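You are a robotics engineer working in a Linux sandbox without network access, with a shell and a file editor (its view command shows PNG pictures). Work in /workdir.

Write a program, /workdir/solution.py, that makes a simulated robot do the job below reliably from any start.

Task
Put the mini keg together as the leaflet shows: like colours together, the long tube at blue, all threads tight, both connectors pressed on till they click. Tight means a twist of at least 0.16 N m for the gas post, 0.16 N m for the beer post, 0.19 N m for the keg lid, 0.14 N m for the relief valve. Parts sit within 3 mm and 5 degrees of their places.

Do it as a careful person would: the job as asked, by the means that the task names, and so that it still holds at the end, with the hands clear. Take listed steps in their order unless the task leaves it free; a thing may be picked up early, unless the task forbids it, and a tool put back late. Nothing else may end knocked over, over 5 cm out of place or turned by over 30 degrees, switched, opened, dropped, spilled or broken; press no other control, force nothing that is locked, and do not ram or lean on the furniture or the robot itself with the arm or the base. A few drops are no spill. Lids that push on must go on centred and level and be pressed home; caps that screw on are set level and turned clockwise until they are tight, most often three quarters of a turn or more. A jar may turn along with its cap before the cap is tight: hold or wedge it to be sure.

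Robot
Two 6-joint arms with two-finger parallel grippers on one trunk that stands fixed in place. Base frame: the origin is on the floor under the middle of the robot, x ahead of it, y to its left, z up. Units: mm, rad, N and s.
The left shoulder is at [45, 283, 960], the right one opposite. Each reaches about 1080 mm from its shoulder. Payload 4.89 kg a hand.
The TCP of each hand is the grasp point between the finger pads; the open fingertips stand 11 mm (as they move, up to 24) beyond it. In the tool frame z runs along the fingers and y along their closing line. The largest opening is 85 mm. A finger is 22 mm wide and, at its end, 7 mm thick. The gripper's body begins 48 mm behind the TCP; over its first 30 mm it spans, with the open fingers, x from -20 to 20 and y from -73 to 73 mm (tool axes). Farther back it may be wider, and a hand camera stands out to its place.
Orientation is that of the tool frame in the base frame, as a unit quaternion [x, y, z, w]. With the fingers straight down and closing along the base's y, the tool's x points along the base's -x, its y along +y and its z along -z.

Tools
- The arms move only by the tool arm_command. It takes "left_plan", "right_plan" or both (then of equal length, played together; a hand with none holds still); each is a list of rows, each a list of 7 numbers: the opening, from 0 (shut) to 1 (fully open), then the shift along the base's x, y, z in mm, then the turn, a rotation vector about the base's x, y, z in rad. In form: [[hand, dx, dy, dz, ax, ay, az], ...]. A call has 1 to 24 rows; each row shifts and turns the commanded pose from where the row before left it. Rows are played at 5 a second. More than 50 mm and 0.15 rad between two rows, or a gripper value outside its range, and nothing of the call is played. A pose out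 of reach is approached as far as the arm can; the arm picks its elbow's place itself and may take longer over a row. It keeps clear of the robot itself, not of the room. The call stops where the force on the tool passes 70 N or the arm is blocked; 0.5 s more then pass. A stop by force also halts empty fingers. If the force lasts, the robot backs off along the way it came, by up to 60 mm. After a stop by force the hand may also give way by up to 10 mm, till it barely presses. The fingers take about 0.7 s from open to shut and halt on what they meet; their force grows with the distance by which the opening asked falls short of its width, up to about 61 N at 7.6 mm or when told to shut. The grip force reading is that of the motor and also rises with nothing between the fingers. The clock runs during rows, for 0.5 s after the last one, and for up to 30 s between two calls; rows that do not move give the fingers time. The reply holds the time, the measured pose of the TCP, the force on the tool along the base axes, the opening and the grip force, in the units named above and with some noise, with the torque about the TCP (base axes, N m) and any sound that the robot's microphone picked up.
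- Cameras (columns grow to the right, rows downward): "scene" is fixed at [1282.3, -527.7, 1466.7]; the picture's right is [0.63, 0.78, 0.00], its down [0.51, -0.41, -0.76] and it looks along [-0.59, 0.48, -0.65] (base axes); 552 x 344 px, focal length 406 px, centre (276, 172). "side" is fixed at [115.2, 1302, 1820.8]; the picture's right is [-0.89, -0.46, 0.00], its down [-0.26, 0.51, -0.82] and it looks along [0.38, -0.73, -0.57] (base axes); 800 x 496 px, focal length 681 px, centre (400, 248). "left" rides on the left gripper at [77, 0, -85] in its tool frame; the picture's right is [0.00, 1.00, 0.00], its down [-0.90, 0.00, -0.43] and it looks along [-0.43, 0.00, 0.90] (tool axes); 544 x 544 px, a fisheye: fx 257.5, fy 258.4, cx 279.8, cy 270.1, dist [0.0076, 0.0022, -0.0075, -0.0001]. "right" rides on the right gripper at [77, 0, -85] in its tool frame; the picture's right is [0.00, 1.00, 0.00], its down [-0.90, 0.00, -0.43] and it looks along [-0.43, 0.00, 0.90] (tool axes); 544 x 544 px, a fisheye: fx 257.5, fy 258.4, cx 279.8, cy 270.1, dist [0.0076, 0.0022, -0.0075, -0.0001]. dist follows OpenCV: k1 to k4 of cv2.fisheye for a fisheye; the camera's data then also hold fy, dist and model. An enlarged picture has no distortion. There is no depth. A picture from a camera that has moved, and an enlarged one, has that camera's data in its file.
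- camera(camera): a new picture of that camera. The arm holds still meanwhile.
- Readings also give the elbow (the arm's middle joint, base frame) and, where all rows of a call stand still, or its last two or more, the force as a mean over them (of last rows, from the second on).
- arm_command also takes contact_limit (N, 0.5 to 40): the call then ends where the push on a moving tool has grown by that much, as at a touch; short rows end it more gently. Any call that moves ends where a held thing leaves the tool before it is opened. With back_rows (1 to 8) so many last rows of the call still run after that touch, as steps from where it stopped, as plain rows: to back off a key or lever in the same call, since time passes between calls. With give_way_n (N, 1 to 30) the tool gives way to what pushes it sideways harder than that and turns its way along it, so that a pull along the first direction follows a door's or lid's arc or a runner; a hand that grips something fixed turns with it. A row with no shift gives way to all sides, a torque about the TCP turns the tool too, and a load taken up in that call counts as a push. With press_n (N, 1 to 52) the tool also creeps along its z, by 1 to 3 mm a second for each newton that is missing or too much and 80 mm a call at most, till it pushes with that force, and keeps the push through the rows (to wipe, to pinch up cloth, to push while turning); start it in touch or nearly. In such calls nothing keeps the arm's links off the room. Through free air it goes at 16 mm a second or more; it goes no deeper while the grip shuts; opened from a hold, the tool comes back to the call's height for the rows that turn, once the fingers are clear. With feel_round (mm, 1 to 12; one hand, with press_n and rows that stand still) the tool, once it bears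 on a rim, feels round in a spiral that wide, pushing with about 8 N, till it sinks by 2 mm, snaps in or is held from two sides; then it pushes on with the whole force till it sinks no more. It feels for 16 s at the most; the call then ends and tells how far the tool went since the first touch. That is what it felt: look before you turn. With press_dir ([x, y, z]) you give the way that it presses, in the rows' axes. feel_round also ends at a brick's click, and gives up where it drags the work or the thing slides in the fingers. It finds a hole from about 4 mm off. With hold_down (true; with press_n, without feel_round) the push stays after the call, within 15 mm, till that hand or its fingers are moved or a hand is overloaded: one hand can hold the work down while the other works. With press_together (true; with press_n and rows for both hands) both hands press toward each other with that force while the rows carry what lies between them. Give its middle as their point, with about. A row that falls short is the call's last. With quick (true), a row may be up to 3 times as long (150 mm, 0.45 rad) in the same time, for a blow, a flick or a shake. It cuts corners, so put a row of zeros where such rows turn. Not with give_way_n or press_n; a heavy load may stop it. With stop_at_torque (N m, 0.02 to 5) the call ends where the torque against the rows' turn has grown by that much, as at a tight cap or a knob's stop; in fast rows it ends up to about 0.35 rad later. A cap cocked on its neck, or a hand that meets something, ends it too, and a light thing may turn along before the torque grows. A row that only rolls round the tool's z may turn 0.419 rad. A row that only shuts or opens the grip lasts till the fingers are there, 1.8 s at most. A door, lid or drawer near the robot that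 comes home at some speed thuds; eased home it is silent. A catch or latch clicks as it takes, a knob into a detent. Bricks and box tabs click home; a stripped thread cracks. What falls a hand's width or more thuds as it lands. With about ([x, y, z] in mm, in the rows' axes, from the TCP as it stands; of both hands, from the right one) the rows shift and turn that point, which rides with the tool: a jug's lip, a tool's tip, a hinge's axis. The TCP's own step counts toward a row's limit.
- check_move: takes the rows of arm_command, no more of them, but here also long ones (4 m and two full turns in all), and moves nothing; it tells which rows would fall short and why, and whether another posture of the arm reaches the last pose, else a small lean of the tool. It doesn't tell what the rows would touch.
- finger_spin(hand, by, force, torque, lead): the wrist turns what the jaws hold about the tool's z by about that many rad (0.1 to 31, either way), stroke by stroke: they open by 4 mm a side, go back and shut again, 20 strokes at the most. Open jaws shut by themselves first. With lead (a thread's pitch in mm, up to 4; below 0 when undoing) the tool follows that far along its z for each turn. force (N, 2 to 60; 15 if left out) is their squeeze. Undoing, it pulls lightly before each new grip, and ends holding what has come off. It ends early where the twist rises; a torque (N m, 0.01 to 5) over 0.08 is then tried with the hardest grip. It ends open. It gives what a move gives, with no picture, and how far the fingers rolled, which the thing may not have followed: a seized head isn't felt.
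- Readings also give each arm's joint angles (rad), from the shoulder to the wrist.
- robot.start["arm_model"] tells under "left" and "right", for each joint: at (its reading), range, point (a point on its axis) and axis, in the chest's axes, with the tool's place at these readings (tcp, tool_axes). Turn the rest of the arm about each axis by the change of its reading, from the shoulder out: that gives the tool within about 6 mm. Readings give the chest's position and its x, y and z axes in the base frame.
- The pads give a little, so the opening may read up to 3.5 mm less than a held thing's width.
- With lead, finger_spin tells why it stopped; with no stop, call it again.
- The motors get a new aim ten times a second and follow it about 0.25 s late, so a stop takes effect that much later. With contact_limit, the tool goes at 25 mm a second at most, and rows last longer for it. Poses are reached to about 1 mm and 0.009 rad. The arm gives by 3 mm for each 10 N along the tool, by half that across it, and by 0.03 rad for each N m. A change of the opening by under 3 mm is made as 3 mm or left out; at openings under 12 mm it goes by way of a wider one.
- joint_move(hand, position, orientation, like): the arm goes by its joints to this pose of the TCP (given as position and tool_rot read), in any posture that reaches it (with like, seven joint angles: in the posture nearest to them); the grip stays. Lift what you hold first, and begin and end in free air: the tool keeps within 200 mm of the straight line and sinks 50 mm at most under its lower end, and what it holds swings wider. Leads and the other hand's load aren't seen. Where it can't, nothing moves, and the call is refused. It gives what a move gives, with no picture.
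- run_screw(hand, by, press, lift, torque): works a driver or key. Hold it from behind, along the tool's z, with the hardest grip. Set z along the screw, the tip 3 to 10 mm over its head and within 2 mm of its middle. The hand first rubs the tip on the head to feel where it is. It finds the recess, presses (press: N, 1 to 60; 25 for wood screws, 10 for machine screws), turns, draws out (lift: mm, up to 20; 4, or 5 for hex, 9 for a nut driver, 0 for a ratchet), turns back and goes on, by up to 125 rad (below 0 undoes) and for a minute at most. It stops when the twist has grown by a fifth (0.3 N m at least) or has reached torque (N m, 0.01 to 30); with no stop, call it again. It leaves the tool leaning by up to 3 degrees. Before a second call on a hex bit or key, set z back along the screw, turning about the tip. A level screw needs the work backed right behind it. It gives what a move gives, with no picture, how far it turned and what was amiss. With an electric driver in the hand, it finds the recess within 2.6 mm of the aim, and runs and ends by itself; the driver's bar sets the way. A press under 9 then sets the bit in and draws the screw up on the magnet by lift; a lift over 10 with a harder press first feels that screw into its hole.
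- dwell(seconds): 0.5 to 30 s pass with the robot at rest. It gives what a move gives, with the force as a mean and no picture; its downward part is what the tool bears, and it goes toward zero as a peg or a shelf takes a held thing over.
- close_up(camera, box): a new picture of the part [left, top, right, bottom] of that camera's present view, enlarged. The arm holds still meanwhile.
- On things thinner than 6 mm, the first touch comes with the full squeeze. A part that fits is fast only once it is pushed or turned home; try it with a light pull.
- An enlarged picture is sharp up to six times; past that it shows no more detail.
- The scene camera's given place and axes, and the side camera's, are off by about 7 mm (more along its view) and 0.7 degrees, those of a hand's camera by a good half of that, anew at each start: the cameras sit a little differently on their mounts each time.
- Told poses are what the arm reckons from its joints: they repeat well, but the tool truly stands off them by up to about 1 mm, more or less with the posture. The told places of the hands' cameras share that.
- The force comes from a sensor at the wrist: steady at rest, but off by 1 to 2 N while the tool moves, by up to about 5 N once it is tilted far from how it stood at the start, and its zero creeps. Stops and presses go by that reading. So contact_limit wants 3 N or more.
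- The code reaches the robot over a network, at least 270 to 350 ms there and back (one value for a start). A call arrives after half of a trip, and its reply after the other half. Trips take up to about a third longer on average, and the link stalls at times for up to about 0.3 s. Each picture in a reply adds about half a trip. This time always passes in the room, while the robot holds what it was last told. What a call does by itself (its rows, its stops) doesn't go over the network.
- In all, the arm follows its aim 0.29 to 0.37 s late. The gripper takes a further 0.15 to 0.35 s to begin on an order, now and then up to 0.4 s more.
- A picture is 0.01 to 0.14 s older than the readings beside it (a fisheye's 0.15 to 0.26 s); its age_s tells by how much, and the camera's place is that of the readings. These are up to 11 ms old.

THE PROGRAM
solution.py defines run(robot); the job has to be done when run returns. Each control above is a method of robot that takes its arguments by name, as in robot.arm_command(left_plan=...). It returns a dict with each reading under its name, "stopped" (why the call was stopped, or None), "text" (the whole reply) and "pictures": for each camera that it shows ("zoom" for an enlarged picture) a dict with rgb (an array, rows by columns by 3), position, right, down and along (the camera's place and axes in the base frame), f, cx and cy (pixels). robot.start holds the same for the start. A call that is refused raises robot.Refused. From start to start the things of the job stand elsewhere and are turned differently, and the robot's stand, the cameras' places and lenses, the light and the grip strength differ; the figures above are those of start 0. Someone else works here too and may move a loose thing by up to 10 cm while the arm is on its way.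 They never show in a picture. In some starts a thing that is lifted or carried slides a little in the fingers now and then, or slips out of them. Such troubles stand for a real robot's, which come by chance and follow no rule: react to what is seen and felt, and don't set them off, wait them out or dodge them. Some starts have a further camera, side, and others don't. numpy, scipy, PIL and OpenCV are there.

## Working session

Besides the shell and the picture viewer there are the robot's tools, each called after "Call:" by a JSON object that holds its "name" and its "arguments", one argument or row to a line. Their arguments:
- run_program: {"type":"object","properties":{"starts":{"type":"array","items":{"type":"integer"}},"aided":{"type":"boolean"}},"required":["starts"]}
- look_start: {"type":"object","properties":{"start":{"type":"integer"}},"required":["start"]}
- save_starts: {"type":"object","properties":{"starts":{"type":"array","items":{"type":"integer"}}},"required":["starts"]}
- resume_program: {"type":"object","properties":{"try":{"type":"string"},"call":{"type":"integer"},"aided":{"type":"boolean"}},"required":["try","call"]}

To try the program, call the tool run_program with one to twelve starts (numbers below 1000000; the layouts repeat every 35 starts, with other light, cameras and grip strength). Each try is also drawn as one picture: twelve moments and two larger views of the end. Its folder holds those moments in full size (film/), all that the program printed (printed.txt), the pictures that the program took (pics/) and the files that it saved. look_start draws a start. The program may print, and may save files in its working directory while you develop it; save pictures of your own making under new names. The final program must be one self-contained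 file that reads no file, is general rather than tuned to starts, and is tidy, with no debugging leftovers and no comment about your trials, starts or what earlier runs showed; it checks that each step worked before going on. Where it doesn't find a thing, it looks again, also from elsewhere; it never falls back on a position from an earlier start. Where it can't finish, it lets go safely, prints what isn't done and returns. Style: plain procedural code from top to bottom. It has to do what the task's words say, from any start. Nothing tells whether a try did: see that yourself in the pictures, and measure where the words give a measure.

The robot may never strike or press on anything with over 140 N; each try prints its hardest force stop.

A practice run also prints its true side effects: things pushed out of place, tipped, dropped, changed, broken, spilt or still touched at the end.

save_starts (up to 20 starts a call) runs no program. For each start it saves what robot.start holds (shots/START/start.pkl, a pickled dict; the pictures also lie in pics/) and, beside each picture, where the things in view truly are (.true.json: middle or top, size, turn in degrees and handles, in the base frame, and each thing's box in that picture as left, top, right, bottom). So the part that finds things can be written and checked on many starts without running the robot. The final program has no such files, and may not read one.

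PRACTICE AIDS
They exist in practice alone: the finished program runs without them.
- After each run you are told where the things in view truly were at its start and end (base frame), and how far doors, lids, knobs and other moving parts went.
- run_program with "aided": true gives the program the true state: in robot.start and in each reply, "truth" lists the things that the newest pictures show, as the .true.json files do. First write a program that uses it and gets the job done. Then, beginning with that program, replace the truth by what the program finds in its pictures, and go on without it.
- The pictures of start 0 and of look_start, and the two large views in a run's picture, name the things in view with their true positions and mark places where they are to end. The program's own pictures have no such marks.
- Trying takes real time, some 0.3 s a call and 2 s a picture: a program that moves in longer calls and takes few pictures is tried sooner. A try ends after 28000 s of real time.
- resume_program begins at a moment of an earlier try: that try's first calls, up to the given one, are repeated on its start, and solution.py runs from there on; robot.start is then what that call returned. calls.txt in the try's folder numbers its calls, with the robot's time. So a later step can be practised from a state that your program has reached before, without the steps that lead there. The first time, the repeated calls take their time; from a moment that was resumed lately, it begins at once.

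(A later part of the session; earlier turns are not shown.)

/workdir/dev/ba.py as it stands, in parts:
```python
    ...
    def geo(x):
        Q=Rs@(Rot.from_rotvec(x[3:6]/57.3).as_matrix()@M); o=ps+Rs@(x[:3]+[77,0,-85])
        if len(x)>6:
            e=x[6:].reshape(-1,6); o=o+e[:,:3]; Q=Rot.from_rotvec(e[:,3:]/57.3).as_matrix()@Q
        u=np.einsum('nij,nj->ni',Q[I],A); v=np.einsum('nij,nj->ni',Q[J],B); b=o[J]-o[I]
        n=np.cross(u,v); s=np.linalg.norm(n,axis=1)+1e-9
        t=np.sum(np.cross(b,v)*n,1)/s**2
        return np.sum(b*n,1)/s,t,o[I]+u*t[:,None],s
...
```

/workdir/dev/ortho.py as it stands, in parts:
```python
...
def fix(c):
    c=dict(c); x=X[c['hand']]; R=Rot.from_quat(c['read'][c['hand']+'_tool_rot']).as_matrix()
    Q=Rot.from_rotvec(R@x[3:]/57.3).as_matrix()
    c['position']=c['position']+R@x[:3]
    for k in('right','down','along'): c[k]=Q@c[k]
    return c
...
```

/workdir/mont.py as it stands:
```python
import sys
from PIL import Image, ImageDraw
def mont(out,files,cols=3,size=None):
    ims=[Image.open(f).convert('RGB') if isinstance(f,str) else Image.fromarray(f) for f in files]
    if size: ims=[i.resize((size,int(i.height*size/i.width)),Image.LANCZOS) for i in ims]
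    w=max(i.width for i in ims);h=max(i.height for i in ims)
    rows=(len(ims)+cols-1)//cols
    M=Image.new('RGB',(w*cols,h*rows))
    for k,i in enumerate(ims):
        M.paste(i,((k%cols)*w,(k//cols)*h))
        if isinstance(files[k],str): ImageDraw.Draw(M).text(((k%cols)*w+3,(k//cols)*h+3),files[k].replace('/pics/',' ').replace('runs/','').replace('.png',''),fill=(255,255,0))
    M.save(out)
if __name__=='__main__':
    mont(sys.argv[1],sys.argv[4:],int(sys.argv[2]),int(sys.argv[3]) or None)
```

View /workdir/pics/m.png

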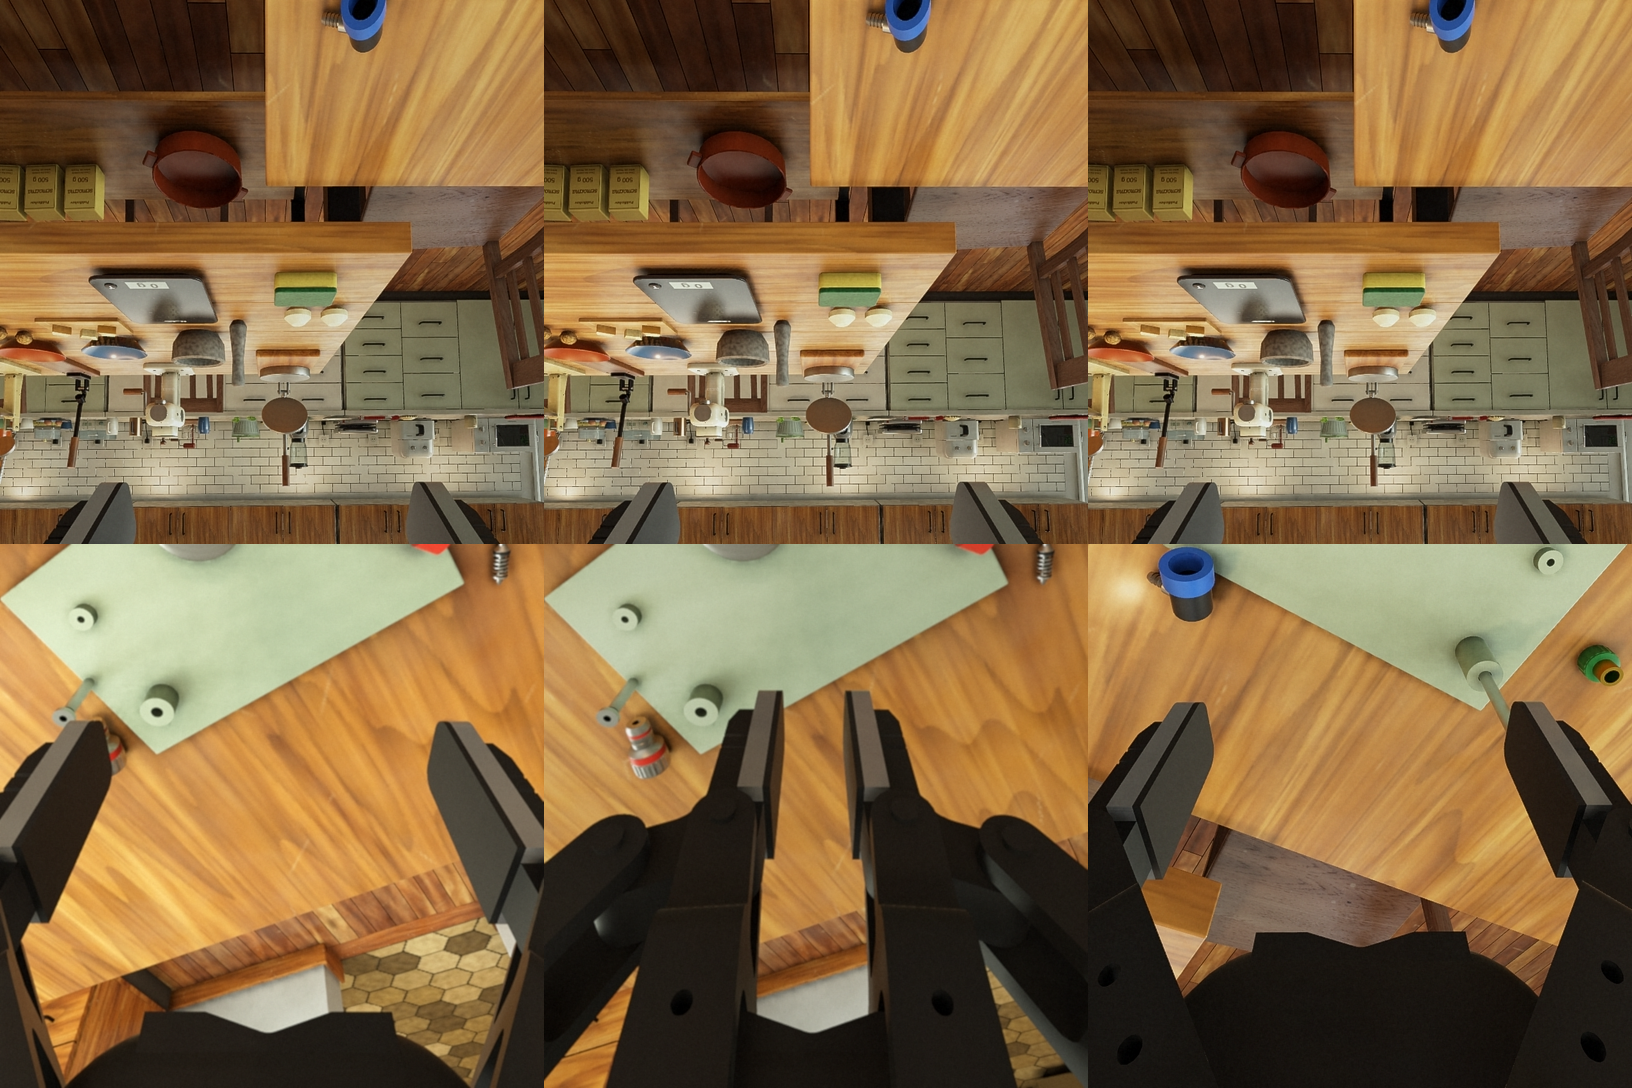

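```bash
cd /workdir; cp mont.py dev/; rm pics/m.png; python3 dev/ortho.py
```

```text
(no output)
```

View /workdir/pics/m.png

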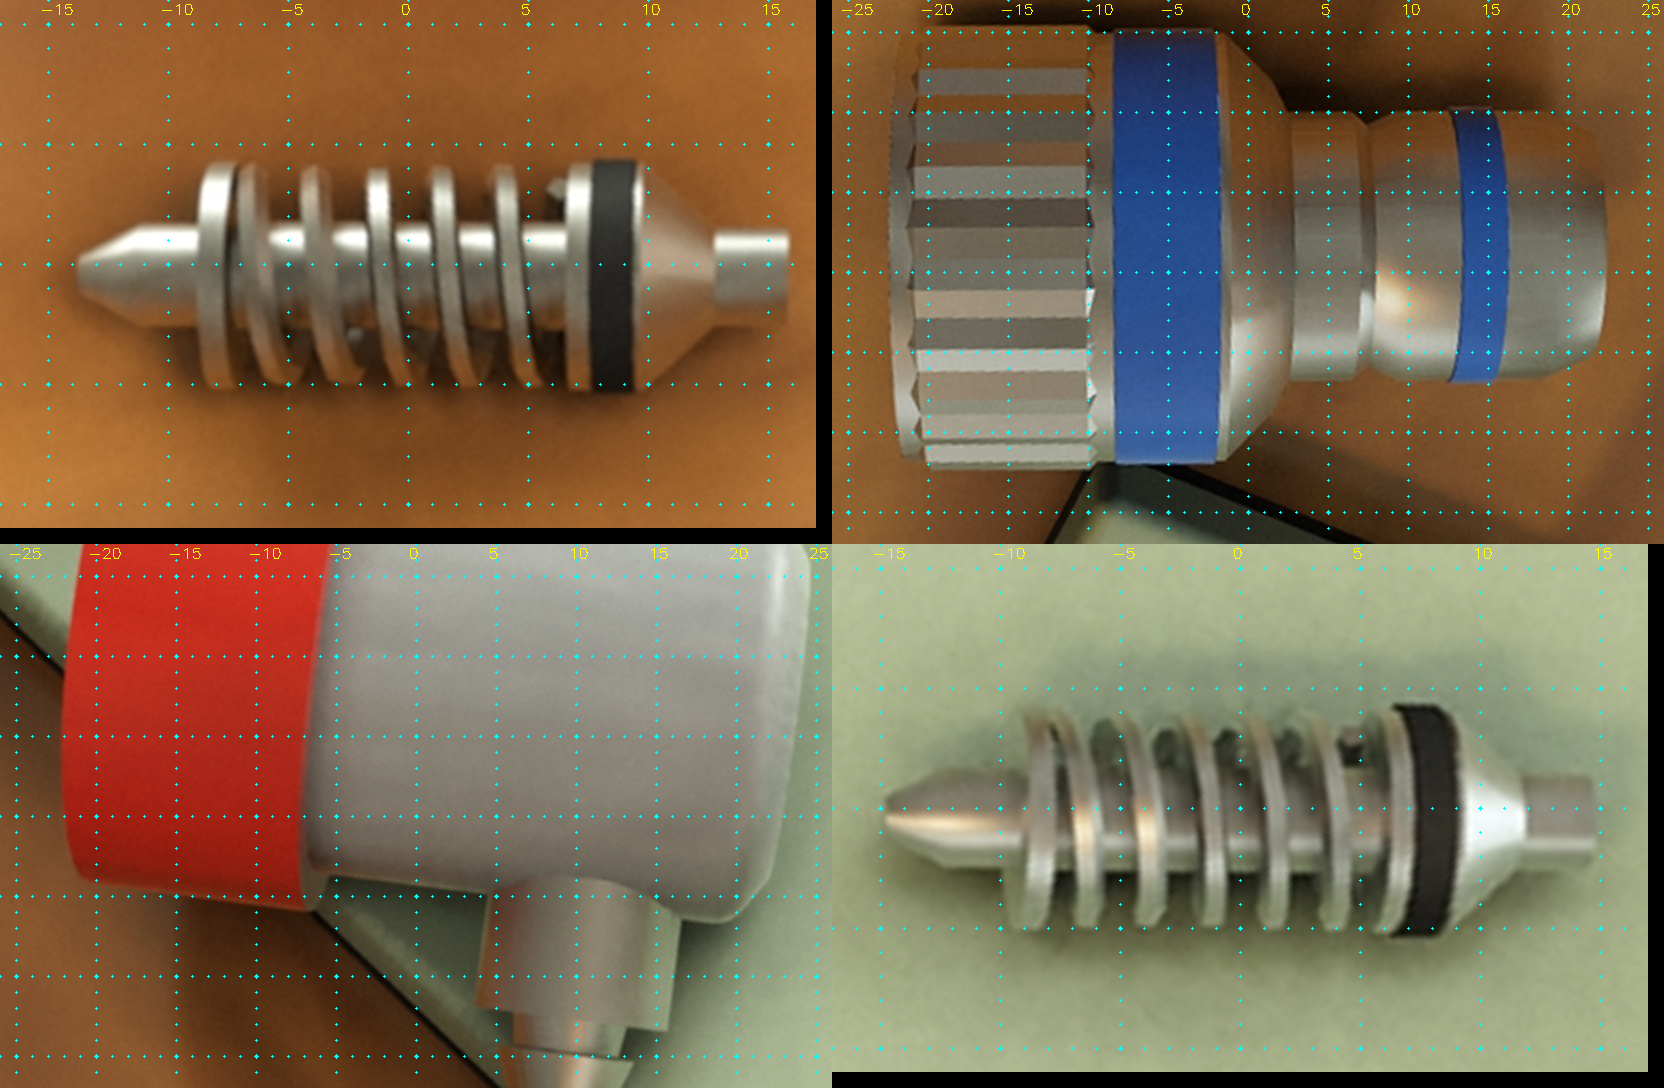

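```bash
cd /workdir; mkdir -p src
cat > build.sh <<'E'
#!/bin/bash
cd /workdir; cat src/[0-9]_*.py > lib.py; cp lib.py dev/lib.py
if [ -n "$1" ]; then cat lib.py "$@" > solution.py; else cp lib.py solution.py; fi
python3 -c "import ast;ast.parse(open('solution.py').read())"
E
chmod +x build.sh
cat > src/1_base.py <<'E'
"""Puts the mini keg together: dip tubes, poppets, posts, lid, relief valve, connectors.

Lengths are in mm, angles in rad. A pose is a 4 x 4 matrix. A part's frame has its
origin in the middle of its lower end and z along its axis, upward when it is fitted.
"""
import itertools

import cv2
import numpy as np
from scipy import ndimage
from scipy.spatial.transform import Rotation

UP = np.array([0.0, 0.0, 1.0])
DEG = np.pi / 180


# ---------------------------------------------------------------- geometry

def unit(v):
    return v / np.maximum(np.linalg.norm(v, axis=-1, keepdims=True), 1e-9)


def length(v):
    return np.linalg.norm(v, axis=-1)


def dot(a, b):
    return np.sum(a * b, axis=-1)


def ramp(x, zero, one):
    return np.clip((x - zero) / (one - zero), 0, 1)


def frame(place=(0, 0, 0), turn=(0, 0, 0)):
    """Poses from places and rotation vectors, one or many."""
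    place, turn = np.broadcast_arrays(np.asarray(place, float), np.asarray(turn, float))
    poses = np.zeros(place.shape[:-1] + (4, 4))
    matrices = Rotation.from_rotvec(turn.reshape(-1, 3).copy()).as_matrix()
    poses[..., :3, :3] = matrices.reshape(place.shape[:-1] + (3, 3))
    poses[..., :3, 3] = place
    poses[..., 3, 3] = 1
    return poses


def about(axis, angle):
    """Poses that only turn, about the axis number 0, 1 or 2."""
    return frame(turn=np.multiply.outer(angle, np.eye(3)[axis]))


def shifted(pose, shift):
    return frame(shift) @ pose


def carry(pose, points):
    """Points given in a pose's frame, in the frame that the pose is given in."""
    return points @ np.swapaxes(pose[..., :3, :3], -1, -2) + pose[..., None, :3, 3]


def point(pose, local):
    return pose[..., :3, :3] @ np.asarray(local, float) + pose[..., :3, 3]


def turn_between(first, second):
    turn = second[..., :3, :3] @ np.swapaxes(first[..., :3, :3], -1, -2)
    return Rotation.from_matrix(turn).as_rotvec()


def lean(pose):
    return np.arccos(np.clip(pose[..., 2, 2], -1, 1))


def wrap(angle):
    return (angle + np.pi) % (2 * np.pi) - np.pi


def grid(*axes):
    return np.stack(np.meshgrid(*axes, indexing="ij"), axis=-1).reshape(-1, len(axes)).astype(float)


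def circle(count):
    return np.arange(count) * 2 * np.pi / count


inverse = np.linalg.inv


# ---------------------------------------------------------------- the things' shapes

RED, BLUE, GREEN, DARK, MINT, METAL, PLAIN = range(7)


def lathe(rows, pose=np.eye(4)):
    """A round body. Rows run from bottom to top: height, radius, paint up to the next row."""
    z, r, paint = np.array(rows, float).T
    run = unit(np.stack([np.diff(r), np.diff(z)], axis=1))
    return {"z": z, "r": r, "paint": paint.astype(int), "run": run, "pose": pose,
            "lengths": np.hypot(np.diff(r), np.diff(z))}


def tube_shape(top):
    return [lathe([(0, 0, PLAIN), (0, 3.2, METAL), (top - 3.8, 3.2, DARK), (top - 3.8, 4, DARK),
                   (top - 2.5, 4, METAL), (top - 2.5, 6, METAL), (top, 6, METAL), (top, 2.3, DARK),
                   (top, 0, DARK)])]


def post_shape(paint):
    return [lathe([(0, 0, DARK), (0, 8.3, METAL), (0, 13.2, METAL), (1.1, 13.8, METAL), (11.7, 13.8, METAL),
                   (13.1, 13.6, paint), (19.4, 13.6, METAL), (24.1, 8.4, METAL), (34.1, 8.5, paint),
                   (36.9, 8.5, METAL), (40, 8.3, METAL), (43, 6.3, METAL), (43, 2.5, DARK), (43, 0, DARK)])]


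def connector_shape(paint, body):
    return [lathe([(0, 0, PLAIN), (0, 9.2, paint), (0, 15.5, paint), (14, 15.5, paint), (14, 13, body),
                   (40.5, 13, body), (42, 11.5, body), (42, 0, body)]),
            lathe([(12, 6, METAL), (20.5, 6, METAL), (20.5, 3.9, METAL), (34.5, 3.7, METAL), (34.5, 0, METAL)],
                  frame((0, 0, 31), (-np.pi / 2, 0, 0)))]


def stub_shape(paint, place):
    return lathe([(0, 15, paint), (0, 8, PLAIN), (14, 8, METAL), (14, 3.6, DARK), (14, 0, DARK)], frame(place))


PLATE = 138.0
SHAPES = {
    "short tube": tube_shape(43),
    "long tube": tube_shape(141),
    "poppet": [lathe([(0, 0, METAL), (0, 0.8, METAL), (2.6, 2.1, METAL), (5.3, 2.1, METAL), (5.3, 4.7, METAL),
                      (21.3, 4.7, DARK), (23, 4.8, METAL), (26.5, 1.6, METAL), (29.5, 1.6, METAL),
                      (29.5, 0, METAL)])],
    "gas post": post_shape(RED),
    "beer post": post_shape(BLUE),
    "lid": [lathe([(0, 0, PLAIN), (0, 25, METAL), (0, 29, PLAIN), (18, 29, METAL), (20, 27, METAL),
                   (20, 5, METAL), (29, 5, METAL), (30, 4, METAL), (30, 0, METAL)])],
    "valve": [lathe([(0, 0, DARK), (0, 5.3, PLAIN), (0, 8, PLAIN), (11, 8, GREEN), (11, 12.5, GREEN),
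                     (26, 12.5, GREEN), (26, 0, GREEN)])],
    "gas connector": connector_shape(RED, METAL),
    "beer connector": connector_shape(BLUE, DARK),
    "keg": [lathe([(0, 87, PLAIN), (PLATE - 12, 85, PLAIN), (PLATE, 72, METAL), (PLATE, 0, METAL)]),
            stub_shape(RED, (-45, -32, PLATE)), stub_shape(BLUE, (45, -32, PLATE)),
            lathe([(0, 24, METAL), (16, 24, METAL), (16, 21, PLAIN), (16, 0, PLAIN)], frame((0, 30, PLATE)))],
}


def inside(shape, points):
    """Which points, given in the shape's frame, lie in it."""
    found = np.zeros(points.shape[:-1], bool)
    for body in shape:
        local = (points - body["pose"][:3, 3]) @ body["pose"][:3, :3]
        heights = body["z"] + 1e-6 * np.arange(len(body["z"]))
        radius = np.interp(local[..., 2], heights, body["r"], left=0, right=0)
        found |= np.hypot(local[..., 0], local[..., 1]) < radius - 0.05
    return found


def hidden(shape, points, eye):
    steps = np.geomspace(0.6, 70, 20)[:, None, None]
    return inside(shape, points + steps * unit(eye - points)).any(axis=0)


def revolve(angle, radial, axial):
    return np.stack(np.broadcast_arrays(radial * np.cos(angle), radial * np.sin(angle), axial), axis=-1)


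def along_profile(body, spacing):
    """Even steps along a body's profile: segment number, height, radius."""
    counts = np.round(body["lengths"] / spacing + 0.3).astype(int)
    segment = np.repeat(np.arange(len(counts)), counts)
    share = np.concatenate([(np.arange(n) + 0.5) / max(n, 1) for n in counts])
    return (segment, body["z"][segment] + share * np.diff(body["z"])[segment],
            body["r"][segment] + share * np.diff(body["r"])[segment])


def round_rings(radii, spacing):
    """Even steps round circles: circle number, angle."""
    counts = np.ceil(2 * np.pi * radii / spacing).astype(int)
    return np.repeat(np.arange(len(counts)), counts), np.concatenate([circle(n) for n in counts if n])


def skin(shape, spacing):
    """Points spread over a shape's surface, with their normals and paints."""
    pieces = []
    for body in shape:
        segment, z, r = along_profile(body, spacing)
        ring, angle = round_rings(r, spacing)
        run = body["run"][segment[ring]]
        pieces.append((carry(body["pose"], revolve(angle, r[ring], z[ring])),
                       revolve(angle, run[:, 1], -run[:, 0]) @ body["pose"][:3, :3].T,
                       body["paint"][segment[ring]]))
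    return [np.concatenate(column) for column in zip(*pieces)]


def outline(shape, eye, spacing):
    """The edges that a shape shows to an eye: points, tangents, a way across, the paints on both sides."""
    pieces = []
    for body in shape:
        local_eye = point(inverse(body["pose"]), eye)
        ring, angle = round_rings(body["r"], spacing)
        points = revolve(angle, body["r"][ring], body["z"][ring])
        facing, across, paints = [], [], []
        for segment in (ring - 1, ring):
            real = (segment >= 0) & (segment < len(body["run"]))
            run = body["run"][segment * real]
            facing.append(real & (dot(revolve(angle, run[:, 1], -run[:, 0]), unit(local_eye - points)) > 0.02))
            across.append(revolve(angle, run[:, 0], run[:, 1]) * facing[-1][:, None])
            paints.append(np.where(facing[-1], body["paint"][segment * real], PLAIN))
        shows = (facing[0] | facing[1]) & ((paints[0] != paints[1]) | (dot(across[0], across[1]) < 0.75))
        rims = [x[shows] for x in (points, revolve(angle + np.pi / 2, 1, 0), across[0] + across[1],
                                   np.stack(paints, axis=1))]

        segment, z, r = along_profile(body, spacing)
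        outward, upward = body["run"][segment, 1], -body["run"][segment, 0]
        graze = (outward * r + upward * (z - local_eye[2])) / (outward * length(local_eye[:2]) + 1e-9)
        keep = np.tile(np.flatnonzero((abs(graze) < 1) & (outward > 0.05)), 2)
        sign = np.repeat([-1, 1], len(keep) // 2)
        angle = np.arctan2(local_eye[1], local_eye[0]) + sign * np.arccos(graze[keep])
        flanks = [revolve(angle, r[keep], z[keep]), revolve(angle, -upward[keep], outward[keep]),
                  revolve(angle, outward[keep], upward[keep]),
                  np.stack([body["paint"][segment[keep]], np.full(len(keep), PLAIN)], axis=1)]
        axes = body["pose"][:3, :3].T
        for points, tangents, across, paints in (rims, flanks):
            pieces.append((carry(body["pose"], points), tangents @ axes, across @ axes, paints))
    columns = [np.concatenate(column) for column in zip(*pieces)]
    seen = ~hidden(shape, columns[0], eye)
    return [column[seen] for column in columns]
E
cat > src/2_fit.py <<'E'


# ---------------------------------------------------------------- pictures

def camera_pose(picture):
    pose = frame(picture["position"])
    pose[:3, :3] = np.stack([picture["right"], picture["down"], picture["along"]], axis=1)
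    return pose


def paint_maps(rgb):
    """How much each pixel looks like each paint, from 0 to 1."""
    red, green, blue = np.moveaxis(cv2.GaussianBlur(rgb, (0, 0), 0.8) + 12, -1, 0)
    warm, yellow = np.log(red / green), np.log(green / blue)
    light = np.maximum(np.maximum(red, green), blue)
    maps = np.zeros((7,) + red.shape, np.float32)
    maps[RED] = ramp(warm - yellow, 0.3, 0.6) * ramp(warm, 0.45, 0.7)
    maps[BLUE] = ramp(-warm - yellow, 0.3, 0.6)
    maps[GREEN] = ramp(-warm, 0.2, 0.4) * ramp(yellow, 0.1, 0.3)
    maps[DARK] = ramp(light / np.percentile(light, 70), 0.5, 0.3)
    maps[MINT] = ramp(warm, 0.02, -0.03) * ramp(warm, -0.3, -0.2) * ramp(yellow, 0.03, 0.1)
    maps[METAL] = ramp(abs(warm + yellow), 0.75, 0.45) * (1 - maps[MINT]) * (1 - maps[GREEN])
    return maps


def make_view(picture, pose):
    rgb = picture["rgb"].astype(np.float32)
    return {"rgb": rgb, "maps": paint_maps(rgb), "pose": pose, "dist": picture.get("dist"), "blurred": {},
            "focal": np.array([picture["f"], picture.get("fy", picture["f"])]),
            "centre": np.array([picture["cx"], picture["cy"]]) - 0.5, "free": np.ones(rgb.shape[:2], np.uint8)}


def project(view, points):
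    local = (points - view["pose"][:3, 3]) @ view["pose"][:3, :3]
    if view["dist"] is None:
        flat = local[..., :2] / np.maximum(local[..., 2:], 1.0)
    else:
        angle = np.arctan2(length(local[..., :2]), local[..., 2])[..., None]
        flat = unit(local[..., :2]) * angle * np.polyval([*view["dist"][::-1], 1], np.minimum(angle, 1.3) ** 2)
    return flat * view["focal"] + view["centre"]


def pixels_per_mm(view, place):
    return view["focal"][0] / length(place - view["pose"][:3, 3])


def sample(image, pixels):
    """An image's values at a 2D array of pixels; zero outside it."""
    return cv2.remap(image, pixels.astype(np.float32), None, cv2.INTER_LINEAR)


def blurred(view, step):
    level = max(round(2 * np.log2(step)), 0)
    if level not in view["blurred"]:
        view["blurred"] = {level: cv2.GaussianBlur(view["rgb"], (0, 0), 0.8 * 2 ** (level / 2))}
    return view["blurred"][level]


# ---------------------------------------------------------------- fitting shapes to pictures

def find_edges(view, edges, pose, reach, nudge):
    """Looks across each expected edge for the real one: points, normals, misses in mm, strengths."""
    points, tangents, across, paints = edges(view, point(inverse(pose), view["pose"][:3, 3]))
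    points = carry(pose, points)
    pixels = project(view, points)
    tangent = unit(project(view, points + 0.1 * tangents @ pose[:3, :3].T) - pixels)
    normal = tangent[:, ::-1] * [1, -1]
    normal *= np.where(dot(project(view, points + 0.1 * across @ pose[:3, :3].T) - pixels, normal) < 0, -1, 1)[:, None]
    scale = pixels_per_mm(view, points.mean(axis=0))
    step = max(reach * scale / 10, 0.5)
    steps = np.arange(-12, 13) * step
    lines = (pixels + nudge * scale)[:, None] + steps[:, None] * normal[:, None]
    colours = sample(blurred(view, step), lines)
    change = length(colours[:, 3:-1] - colours[:, 1:-3]) / (colours[:, 2:-2].mean(axis=2) + 60) / min(step, 1)
    maps = np.stack([sample(layer, lines) for layer in view["maps"]])
    each = np.arange(len(points))
    gate = np.zeros_like(change)
    known = (paints < METAL) & (paints[:, :1] != paints[:, 1:])
    for side, sign in ((0, 1), (1, -1)):
        layer = np.pad(maps[paints[:, side], each], ((0, 0), (1, 1)), mode="edge")
        gate = np.maximum(gate, known[:, side, None] * ramp(sign * (layer[:, :-6] - layer[:, 6:]), -0.05, 0.4))
    gate[~known.any(axis=1)] = 0.6
    peaks = (change[:, 1:-1] >= change[:, :-2]) & (change[:, 1:-1] >= change[:, 2:])
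    strength = (gate * change / (change + 0.12))[:, 1:-1] * peaks
    best = np.argmax(strength * np.exp(-0.5 * (np.arange(-9, 10) / 7) ** 2), axis=1)
    before, top, after = (change[each, best + k] for k in range(3))
    finer = np.clip(0.5 * (after - before) / np.maximum(2 * top - before - after, 1e-6), -0.5, 0.5)
    seen = sample(view["free"], lines[:, 12:13])[:, 0] > 0
    return points[seen], normal[seen], ((best - 9 + finer) * step / scale)[seen], strength[each, best][seen]


def fit(views, edges, pose, middle, spread, reaches):
    """Moves a pose till its edges lie on those of the pictures; gives it, and how well they do (0 to 1).

    spread tells how far the pose may be off: shifts of its point `middle` and turns, in its own axes.
    Each picture may be nudged a little, as the told places of the cameras are not exact.
    """
    start = pose
    nudges = np.zeros((len(views), 2))
    stiffness = np.concatenate([1 / np.square(spread), np.full(nudges.size, 1 / 0.4 ** 2 if len(views) > 1 else 1e6)])
    for reach in np.repeat(reaches, 2):
        pivot = point(pose, middle)
        slopes, misses, weights, matches = [], [], [], []
        for number, view in enumerate(views):
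            points, normal, miss, strength = find_edges(view, edges, pose, reach, nudges[number])
            if len(points) < 10:
                continue
            axes = pose[:3, :3].T[:, None]
            motions = np.concatenate([axes + 0 * points, np.cross(axes, points - pivot)])
            scale = pixels_per_mm(view, points.mean(axis=0))
            slope = np.zeros((len(points), len(stiffness)))
            slope[:, :6] = dot(project(view, points + 1e-3 * motions) - project(view, points), normal).T * 1e3 / scale
            slope[:, 6 + 2 * number:8 + 2 * number] = normal
            slopes.append(slope)
            misses.append(miss)
            weights.append(strength ** 2 * 4000 / max(len(points), 60))
            matches.append(strength * np.exp(-0.5 * (miss / max(0.25, 0.8 / scale)) ** 2))
        if not slopes:
            return start, 0.0
        slope, miss, weight = np.concatenate(slopes), np.concatenate(misses), np.concatenate(weights)
        gone = np.concatenate([(pivot - point(start, middle)) @ pose[:3, :3], turn_between(start, pose) @ pose[:3, :3],
                               nudges.ravel()])
        change = np.zeros(len(stiffness))
        for width in (1, 0.6, 0.4, 0.3, 0.3):
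            trust = weight / (1 + ((miss - slope @ change) / (width * reach)) ** 2) ** 2
            change = np.linalg.solve((slope.T * trust) @ slope + np.diag(stiffness),
                                     slope.T @ (trust * miss) - stiffness * gone)
        pose = pose @ frame(middle + change[:3], change[3:6]) @ frame(-middle)
        nudges += change[6:].reshape(-1, 2)
    return pose, float(np.mean(np.concatenate(matches)))
E
./build.sh
cat > dev/viz.py <<'E'
import sys; sys.path.insert(0,'/workdir/dev')
from lib import *
import lib,pickle,time
from mont import mont
np.set_printoptions(precision=2,suppress=True,linewidth=200)
def draw(view,items,crop=None,size=300,text=''):
    im=view['rgb'].astype(np.uint8)
    uvs=[project(view,carry(p,e(view,point(inverse(p),view['pose'][:3,3]))[0])) for e,p in items]
    if crop is None: lo=np.zeros(2); s=size/max(im.shape[:2])
    else:
        uv=uvs[0]; c=(uv.max(0)+uv.min(0))/2; h=(uv.max(0)-uv.min(0)).max()/2*crop; lo=c-h; s=size/(2*h)
    im=cv2.warpAffine(im,np.array([[s,0,-lo[0]*s],[0,s,-lo[1]*s]]),(size,size),flags=cv2.INTER_CUBIC)
    for uv in uvs:
        for u in (uv-lo)*s:
            if abs(u).max()<1e4: cv2.circle(im,(int(u[0]*16),int(u[1]*16)),10,(0,255,255),-1,cv2.LINE_AA,4)
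    cv2.putText(im,text,(2,12),0,.42,(255,255,255),1,cv2.LINE_AA)
    return im
def E(shape,sp=1.): return lambda v,eye: outline(shape,eye,sp)
E
cat > dev/geo.py <<'E'
from viz import *
from ortho import fix
D=[fix(c) for c in pickle.load(open('runs/006_start0/data.pkl','rb')) if 'P' in c]
def P(c,az,t,h,roll=0): return frame(c)@about(2,az*DEG)@about(1,t*DEG)@about(2,roll*DEG)@frame((0,0,-h/2))
J=[('keg',0,40,0,154,0),('short tube',1,0,0,43,0),('poppet',2,-111,90,29.5,0),('long tube',3,0,0,141,0),('gas post',5,-112,90,43,0),('beer post',7,24,90,43,0),('lid',9,0,0,30,0),('valve',10,0,180,26,0),('gas connector',6,-45,94,42,210),('beer connector',8,-85,114,42,200)]
ims=[];R={}
for n,i,az,t,h,roll in J:
    C=D[4*i:4*i+4]; V=[make_view(c,camera_pose(c)) for c in C]
    p=P(C[0]['P'],az,t,h,roll)
    if 'conn' in n: p=p@frame((0,-9.5,0))
    e=E(SHAPES[n],2.5 if n=='keg' else 1.2)
    t0=time.time(); p,q=fit(V,e,p,np.array([0,0,h/2]),[3,3,3,.2,.2,.3] if t%180 else [3,3,3,1e-3,1e-3,.1],[8,6,4,2,1,.6] if 'conn' in n or n=='keg' else [3,2,1,.6])
    print(n,point(p,[0,9.5*('conn' in n),h/2])-C[0]['P'],lean(p)/DEG,round(q,2),round(time.time()-t0,2))
    R[n]=(C,p)
    ims+=[draw(v,[(e,p)],1.15,280) for v in V[1:3]]
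pickle.dump(R,open('dev/geo.pkl','wb'))
mont('pics/m.png',ims,5)
E
rm -f pics/m.png; python3 dev/geo.py
```

```text
keg [-0.53  0.2  10.33] 0.010243655528507877 0.06 0.4
short tube [-0.46 -0.99 -0.06] 0.00446663243583155 0.17 0.08
poppet [-0.36 -0.84 -0.91] 90.31689166673597 0.38 0.08
long tube [ 1.75 -0.42 -0.35] 0.007880005617420461 0.15 0.12
gas post [-0.28 -1.92 -1.04] 90.00648381193852 0.36 0.13
beer post [-0.22 -0.11 -2.38] 90.04898755467843 0.41 0.14
lid [-0.6  -1.15 -0.26] 0.004322551673088974 0.18 0.16
valve [ 0.83  0.61 -3.23] 179.99105046244696 0.38 0.09
gas connector [-0.43 -1.23 -0.25] 93.7057355754267 0.27 0.28
beer connector [ 0.66  0.13 -3.05] 114.76198852473459 0.34 0.26
```

View /workdir/pics/m.png

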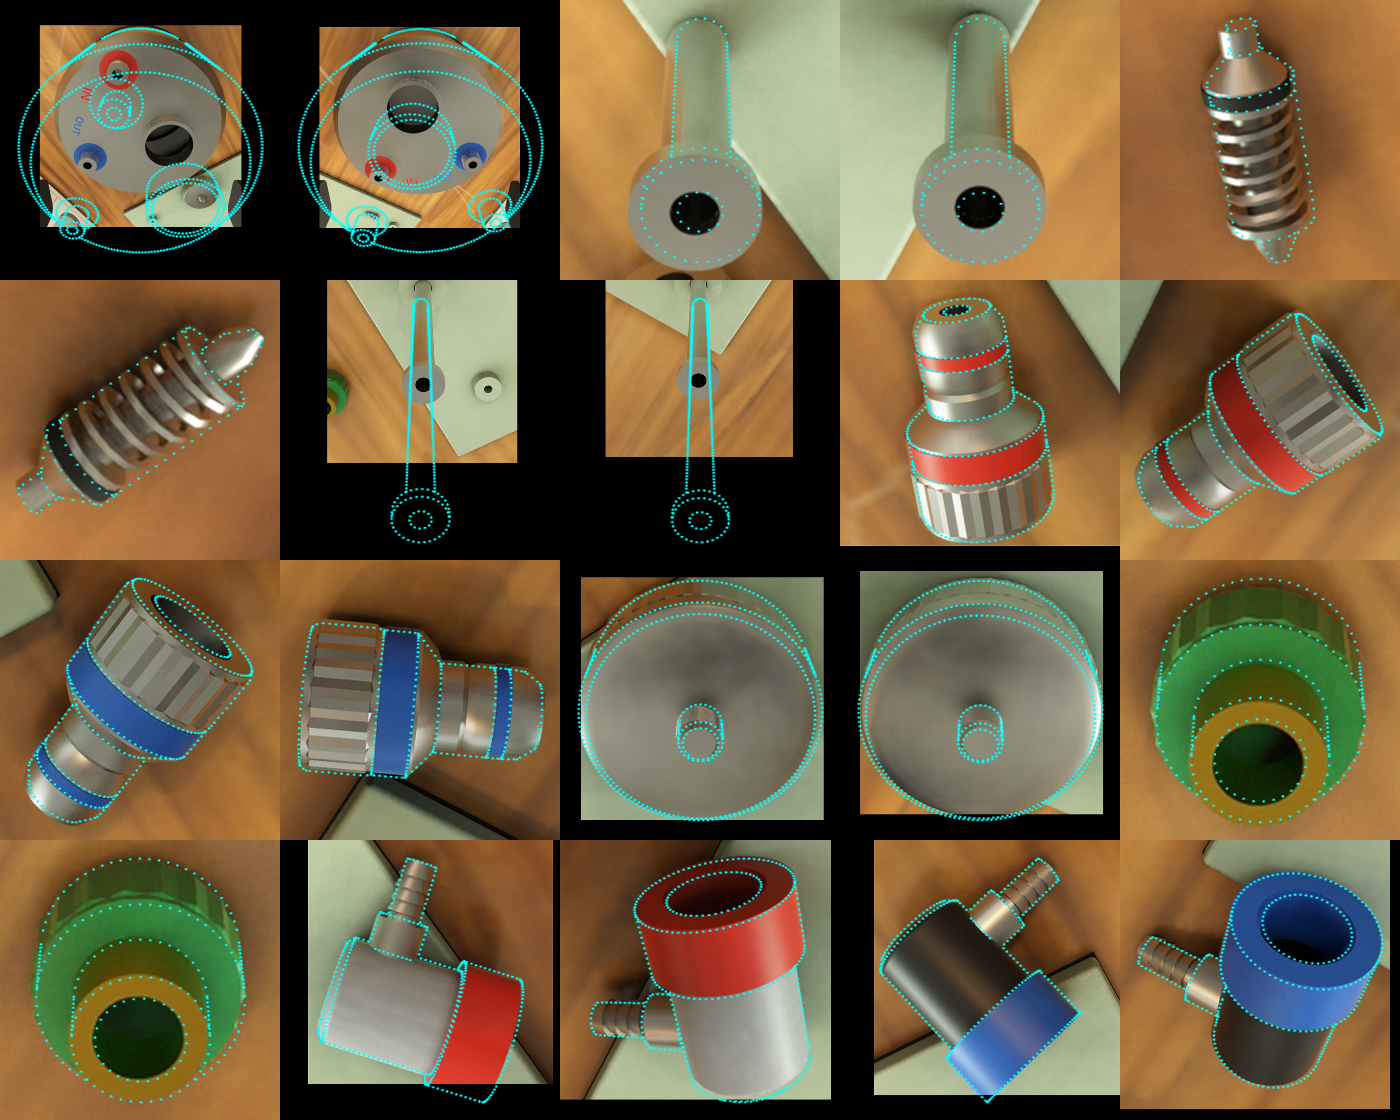

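```bash
cd /workdir
sed -i "s/^    p=P(C\[0\]\['P'\],az,t,h,roll)/    C[0]['P'][2]={'keg':817,'long tube':819}.get(n,C[0]['P'][2])\n&/" dev/geo.py
sed -i 's/(top - 2.5, 6, METAL), (top, 6, METAL), (top, 2.3, DARK)/(top - 2.5, 7, METAL), (top, 7, METAL), (top, 2.6, DARK)/; s/(0, 3.2, METAL), (top - 3.8, 3.2, DARK), (top - 3.8, 4, DARK)/(0, 3.8, METAL), (top - 3.8, 3.8, DARK), (top - 3.8, 4.4, DARK)/; s/(top - 2.5, 4, METAL)/(top - 2.5, 4.4, METAL)/' src/1_base.py; ./build.sh; python3 dev/geo.py | head -4
cat > dev/dims.py <<'E'
from viz import *
R=pickle.load(open('dev/geo.pkl','rb'))
def keg(P,rp,ro,dz,sx,sy,rr,rs,hs,rh,ny,rn,ri):
    st=lambda c,x: lathe([(0,rr,c),(0,rs,PLAIN),(hs,rs,METAL),(hs,rh,DARK),(hs,0,DARK)],frame((x,sy,P)))
    return [lathe([(P-dz,ro,PLAIN),(P,rp,METAL),(P,0,METAL)]),st(RED,-sx),st(BLUE,sx),lathe([(0,rn,METAL),(154-P,rn,METAL),(154-P,ri,PLAIN),(154-P,0,PLAIN)],frame((0,ny,P)))]
def tube(r,t,rf,rh): return [lathe([(0,0,PLAIN),(0,r,METAL),(43-t,r,METAL),(43-t,rf,METAL),(43,rf,METAL),(43,rh,DARK),(43,0,DARK)])]
def valve(rh,rs,h,rc): return [lathe([(0,0,DARK),(0,rh,PLAIN),(0,rs,PLAIN),(h,rs,GREEN),(h,rc,GREEN),(26,rc,GREEN),(26,0,GREEN)])]
def lid(r,h1,h2,r2,rs,rt): return [lathe([(0,0,PLAIN),(0,25,METAL),(0,r,PLAIN),(h1,r,METAL),(h2,r2,METAL),(h2,rs,METAL),(29,rs,METAL),(30,rt,METAL),(30,0,METAL)])]
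def conn(rb,rc,hc,r,hb,r1,l1): return [lathe([(0,0,PLAIN),(0,rb,BLUE),(0,rc,BLUE),(hc,rc,BLUE),(hc,r,DARK),(40.5,r,DARK),(42,r-1.5,DARK),(42,0,DARK)]),lathe([(12,r1,METAL),(l1,r1,METAL),(l1,3.9,METAL),(34.5,3.7,METAL),(34.5,0,METAL)],frame((0,0,hb),(-np.pi/2,0,0)))]
def post(rb,r0,rk,a,b,r1,c,d,r2,rt,rh): return [lathe([(0,0,DARK),(0,rb,METAL),(0,r0,METAL),(1.1,rk,METAL),(11.7,rk,METAL),(a,r1,RED),(b,r1,METAL),(24.1,r2-.1,METAL),(c,r2,RED),(d,r2,METAL),(40,r2-.2,METAL),(43,rt,METAL),(43,rh,DARK),(43,0,DARK)])]
for n,f,x in(('keg',keg,[138,72,85,12,45,-32,15,8,14,3.6,30,24,21]),('short tube',tube,[3.8,2.5,7,2.6]),('valve',valve,[5.3,8,11,12.5]),('lid',lid,[29,18,20,27,5,4]),('beer connector',conn,[9.2,15.5,14,13,31,6,20.5]),('gas post',post,[8.3,13.2,13.8,13.1,19.4,13.6,34.1,36.9,8.5,6.3,2.5])):
    C,p=R[n]; V=[make_view(c,camera_pose(c)) for c in C]; x=np.array(x,float); sp=2.5 if n=='keg' else 1.
    mid=np.array([0,0,140 if n=='keg' else 20.]); spread=[3,3,3,.2,.2,.3] if ' ' in n and 'tube' not in n else [3,3,3,1e-3,1e-3,.1]
    for reach in ([6,4,3,2,1.5,1,.7,.7] if n=='keg' else [1.5,1,1,.7,.6,.6]):
        p,q=fit(V,E(f(*x),sp),p,mid,spread,[reach])
        # observed edge pixels, then least squares on the dimensions (nearest outline point)
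        from scipy.spatial import cKDTree
        from scipy.optimize import least_squares
        obs=[]
        for v in V:
            P,N,m,s=find_edges(v,E(f(*x),sp),p,reach,np.zeros(2)); sc=pixels_per_mm(v,P.mean(0)); obs.append((project(v,P)+N*m[:,None]*sc,N,s,sc))
        def res(y):
            sh=f(*y[:len(x)]); e=y[len(x):]; pp=p@frame(e[:3],[0,0,e[3]/50]); o=[]
            for k,(v,(uv,N,s,sc)) in enumerate(zip(V,obs)):
                w=project(v,carry(pp,outline(sh,point(inverse(pp),v['pose'][:3,3]),sp/3)[0]))+e[4+2*k:6+2*k]*sc
                o.append(dot(w[cKDTree(w).query(uv)[1]]-uv,N)/sc*s)
            return np.concatenate(o+[e[4:]*.5,(y[:len(x)]-x)*.1,e[:4]*.1])
        y=np.r_[x,np.zeros(12)]
        for it in range(2):
            r=res(y); Jm=np.array([(res(y+.05*d)-r)/.05 for d in np.eye(len(y))]).T; w=1/(1+(r/(.15*reach))**2); w[abs(Jm).max(1)>4]=0
            y=y-np.linalg.solve((Jm.T*w)@Jm,Jm.T@(w*r))
        x=y[:len(x)]; p=p@frame(y[len(x):][:3],[0,0,y[len(x)+3]/50])
    print(n,dict(zip(f.__code__.co_varnames,x.round(2).tolist())),p[:3,3],round(q,2))
    if n=='keg': ims=[draw(v,[(E(f(*x),sp),p)],1.02,520) for v in V[1:2]]; pickle.dump(ims,open('/tmp/k.pkl','wb'))
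E
python3 dev/dims.py
cat > dev/fing.py <<'E'
from viz import *
from ortho import fix
D=[fix(c) for c in pickle.load(open('runs/008_start0/data.pkl','rb')) if c['tag']=='fingz']
ims=pickle.load(open('/tmp/k.pkl','rb'))
for c,cen in ((D[2],(1,)),(D[3],(1,-1))):
    h=c['hand']; v=make_view(c,camera_pose(c)); v['rgb']=255*(v['rgb']/255)**.6
    T=frame(c['read'][h+'_position'],Rotation.from_quat(c['read'][h+'_tool_rot']).as_rotvec()); T[:3,3]+=[1.1,.6,-1.1]; w=c['read'][h+'_gripper_width']/2
    tip=11 if w>40 else 23.5
    pts=[]
    for s in cen:
        for a,b in (([11,w,tip],[11,w,tip-37.5]),([-11,w,tip],[-11,w,tip-37.5]),([11,w+7,tip],[11,w+7,tip-37.5]),([11,w,tip],[-11,w,tip]),([11,w,tip],[11,w+7,tip]),([11,w,tip-37.5],[11,w+7,tip-37.5])): pts.append(np.linspace(a,b,16)*[1,s,1])
    ims.append(draw(v,[(lambda v,e,P=np.concatenate(pts):(P,),T)],1.4,520))
mont('pics/m.png',ims,3)
E
rm pics/m.png; python3 dev/fing.py
```

```text
keg [-0.86 -2.89  4.13] 0.0067208322332814145 0.09 0.28
short tube [-0.17 -0.97 -0.83] 0.004680682250456525 0.33 0.07
poppet [-0.36 -0.84 -0.91] 90.31689166673597 0.38 0.07
long tube [ 0.9   0.29 -2.54] 0.027029740460878932 0.32 0.09
keg {'P': 139.8, 'rp': 75.02, 'ro': 83.5, 'dz': 12.59, 'sx': 45.44, 'sy': -35.68, 'rr': 16.15, 'rs': 8.76, 'hs': 13.82, 'rh': 3.74, 'ny': 27.73, 'rn': 21.45, 'ri': 20.93} [777.04  27.98 742.36] 0.27
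short tube {'r': 3.89, 't': 3.44, 'rf': 6.93, 'rh': 2.38} [916.56 302.15 748.04] 0.35
valve {'rh': 5.18, 'rs': 7.96, 'h': 11.8, 'rc': 12.62} [ 957.71 -270.47  762.82] 0.4
lid {'r': 29.34, 'h1': 19.05, 'h2': 20.02, 'r2': 28.26, 'rs': 4.96, 'rt': 4.03} [777.87 238.94 749.86] 0.16
beer connector {'rb': 9.94, 'rc': 15.48, 'hc': 14.12, 'r': 12.49, 'hb': 31.05, 'r1': 6.01, 'l1': 20.05} [ 669.1  -338.41  765.17] 0.36
gas post {'rb': 8.67, 'r0': 13.62, 'rk': 13.94, 'a': 13.17, 'b': 19.43, 'r1': 13.69, 'c': 34.19, 'd': 36.93, 'r2': 8.69, 'rt': 7.22, 'rh': 2.76} [952.69 369.91 751.65] 0.39
```

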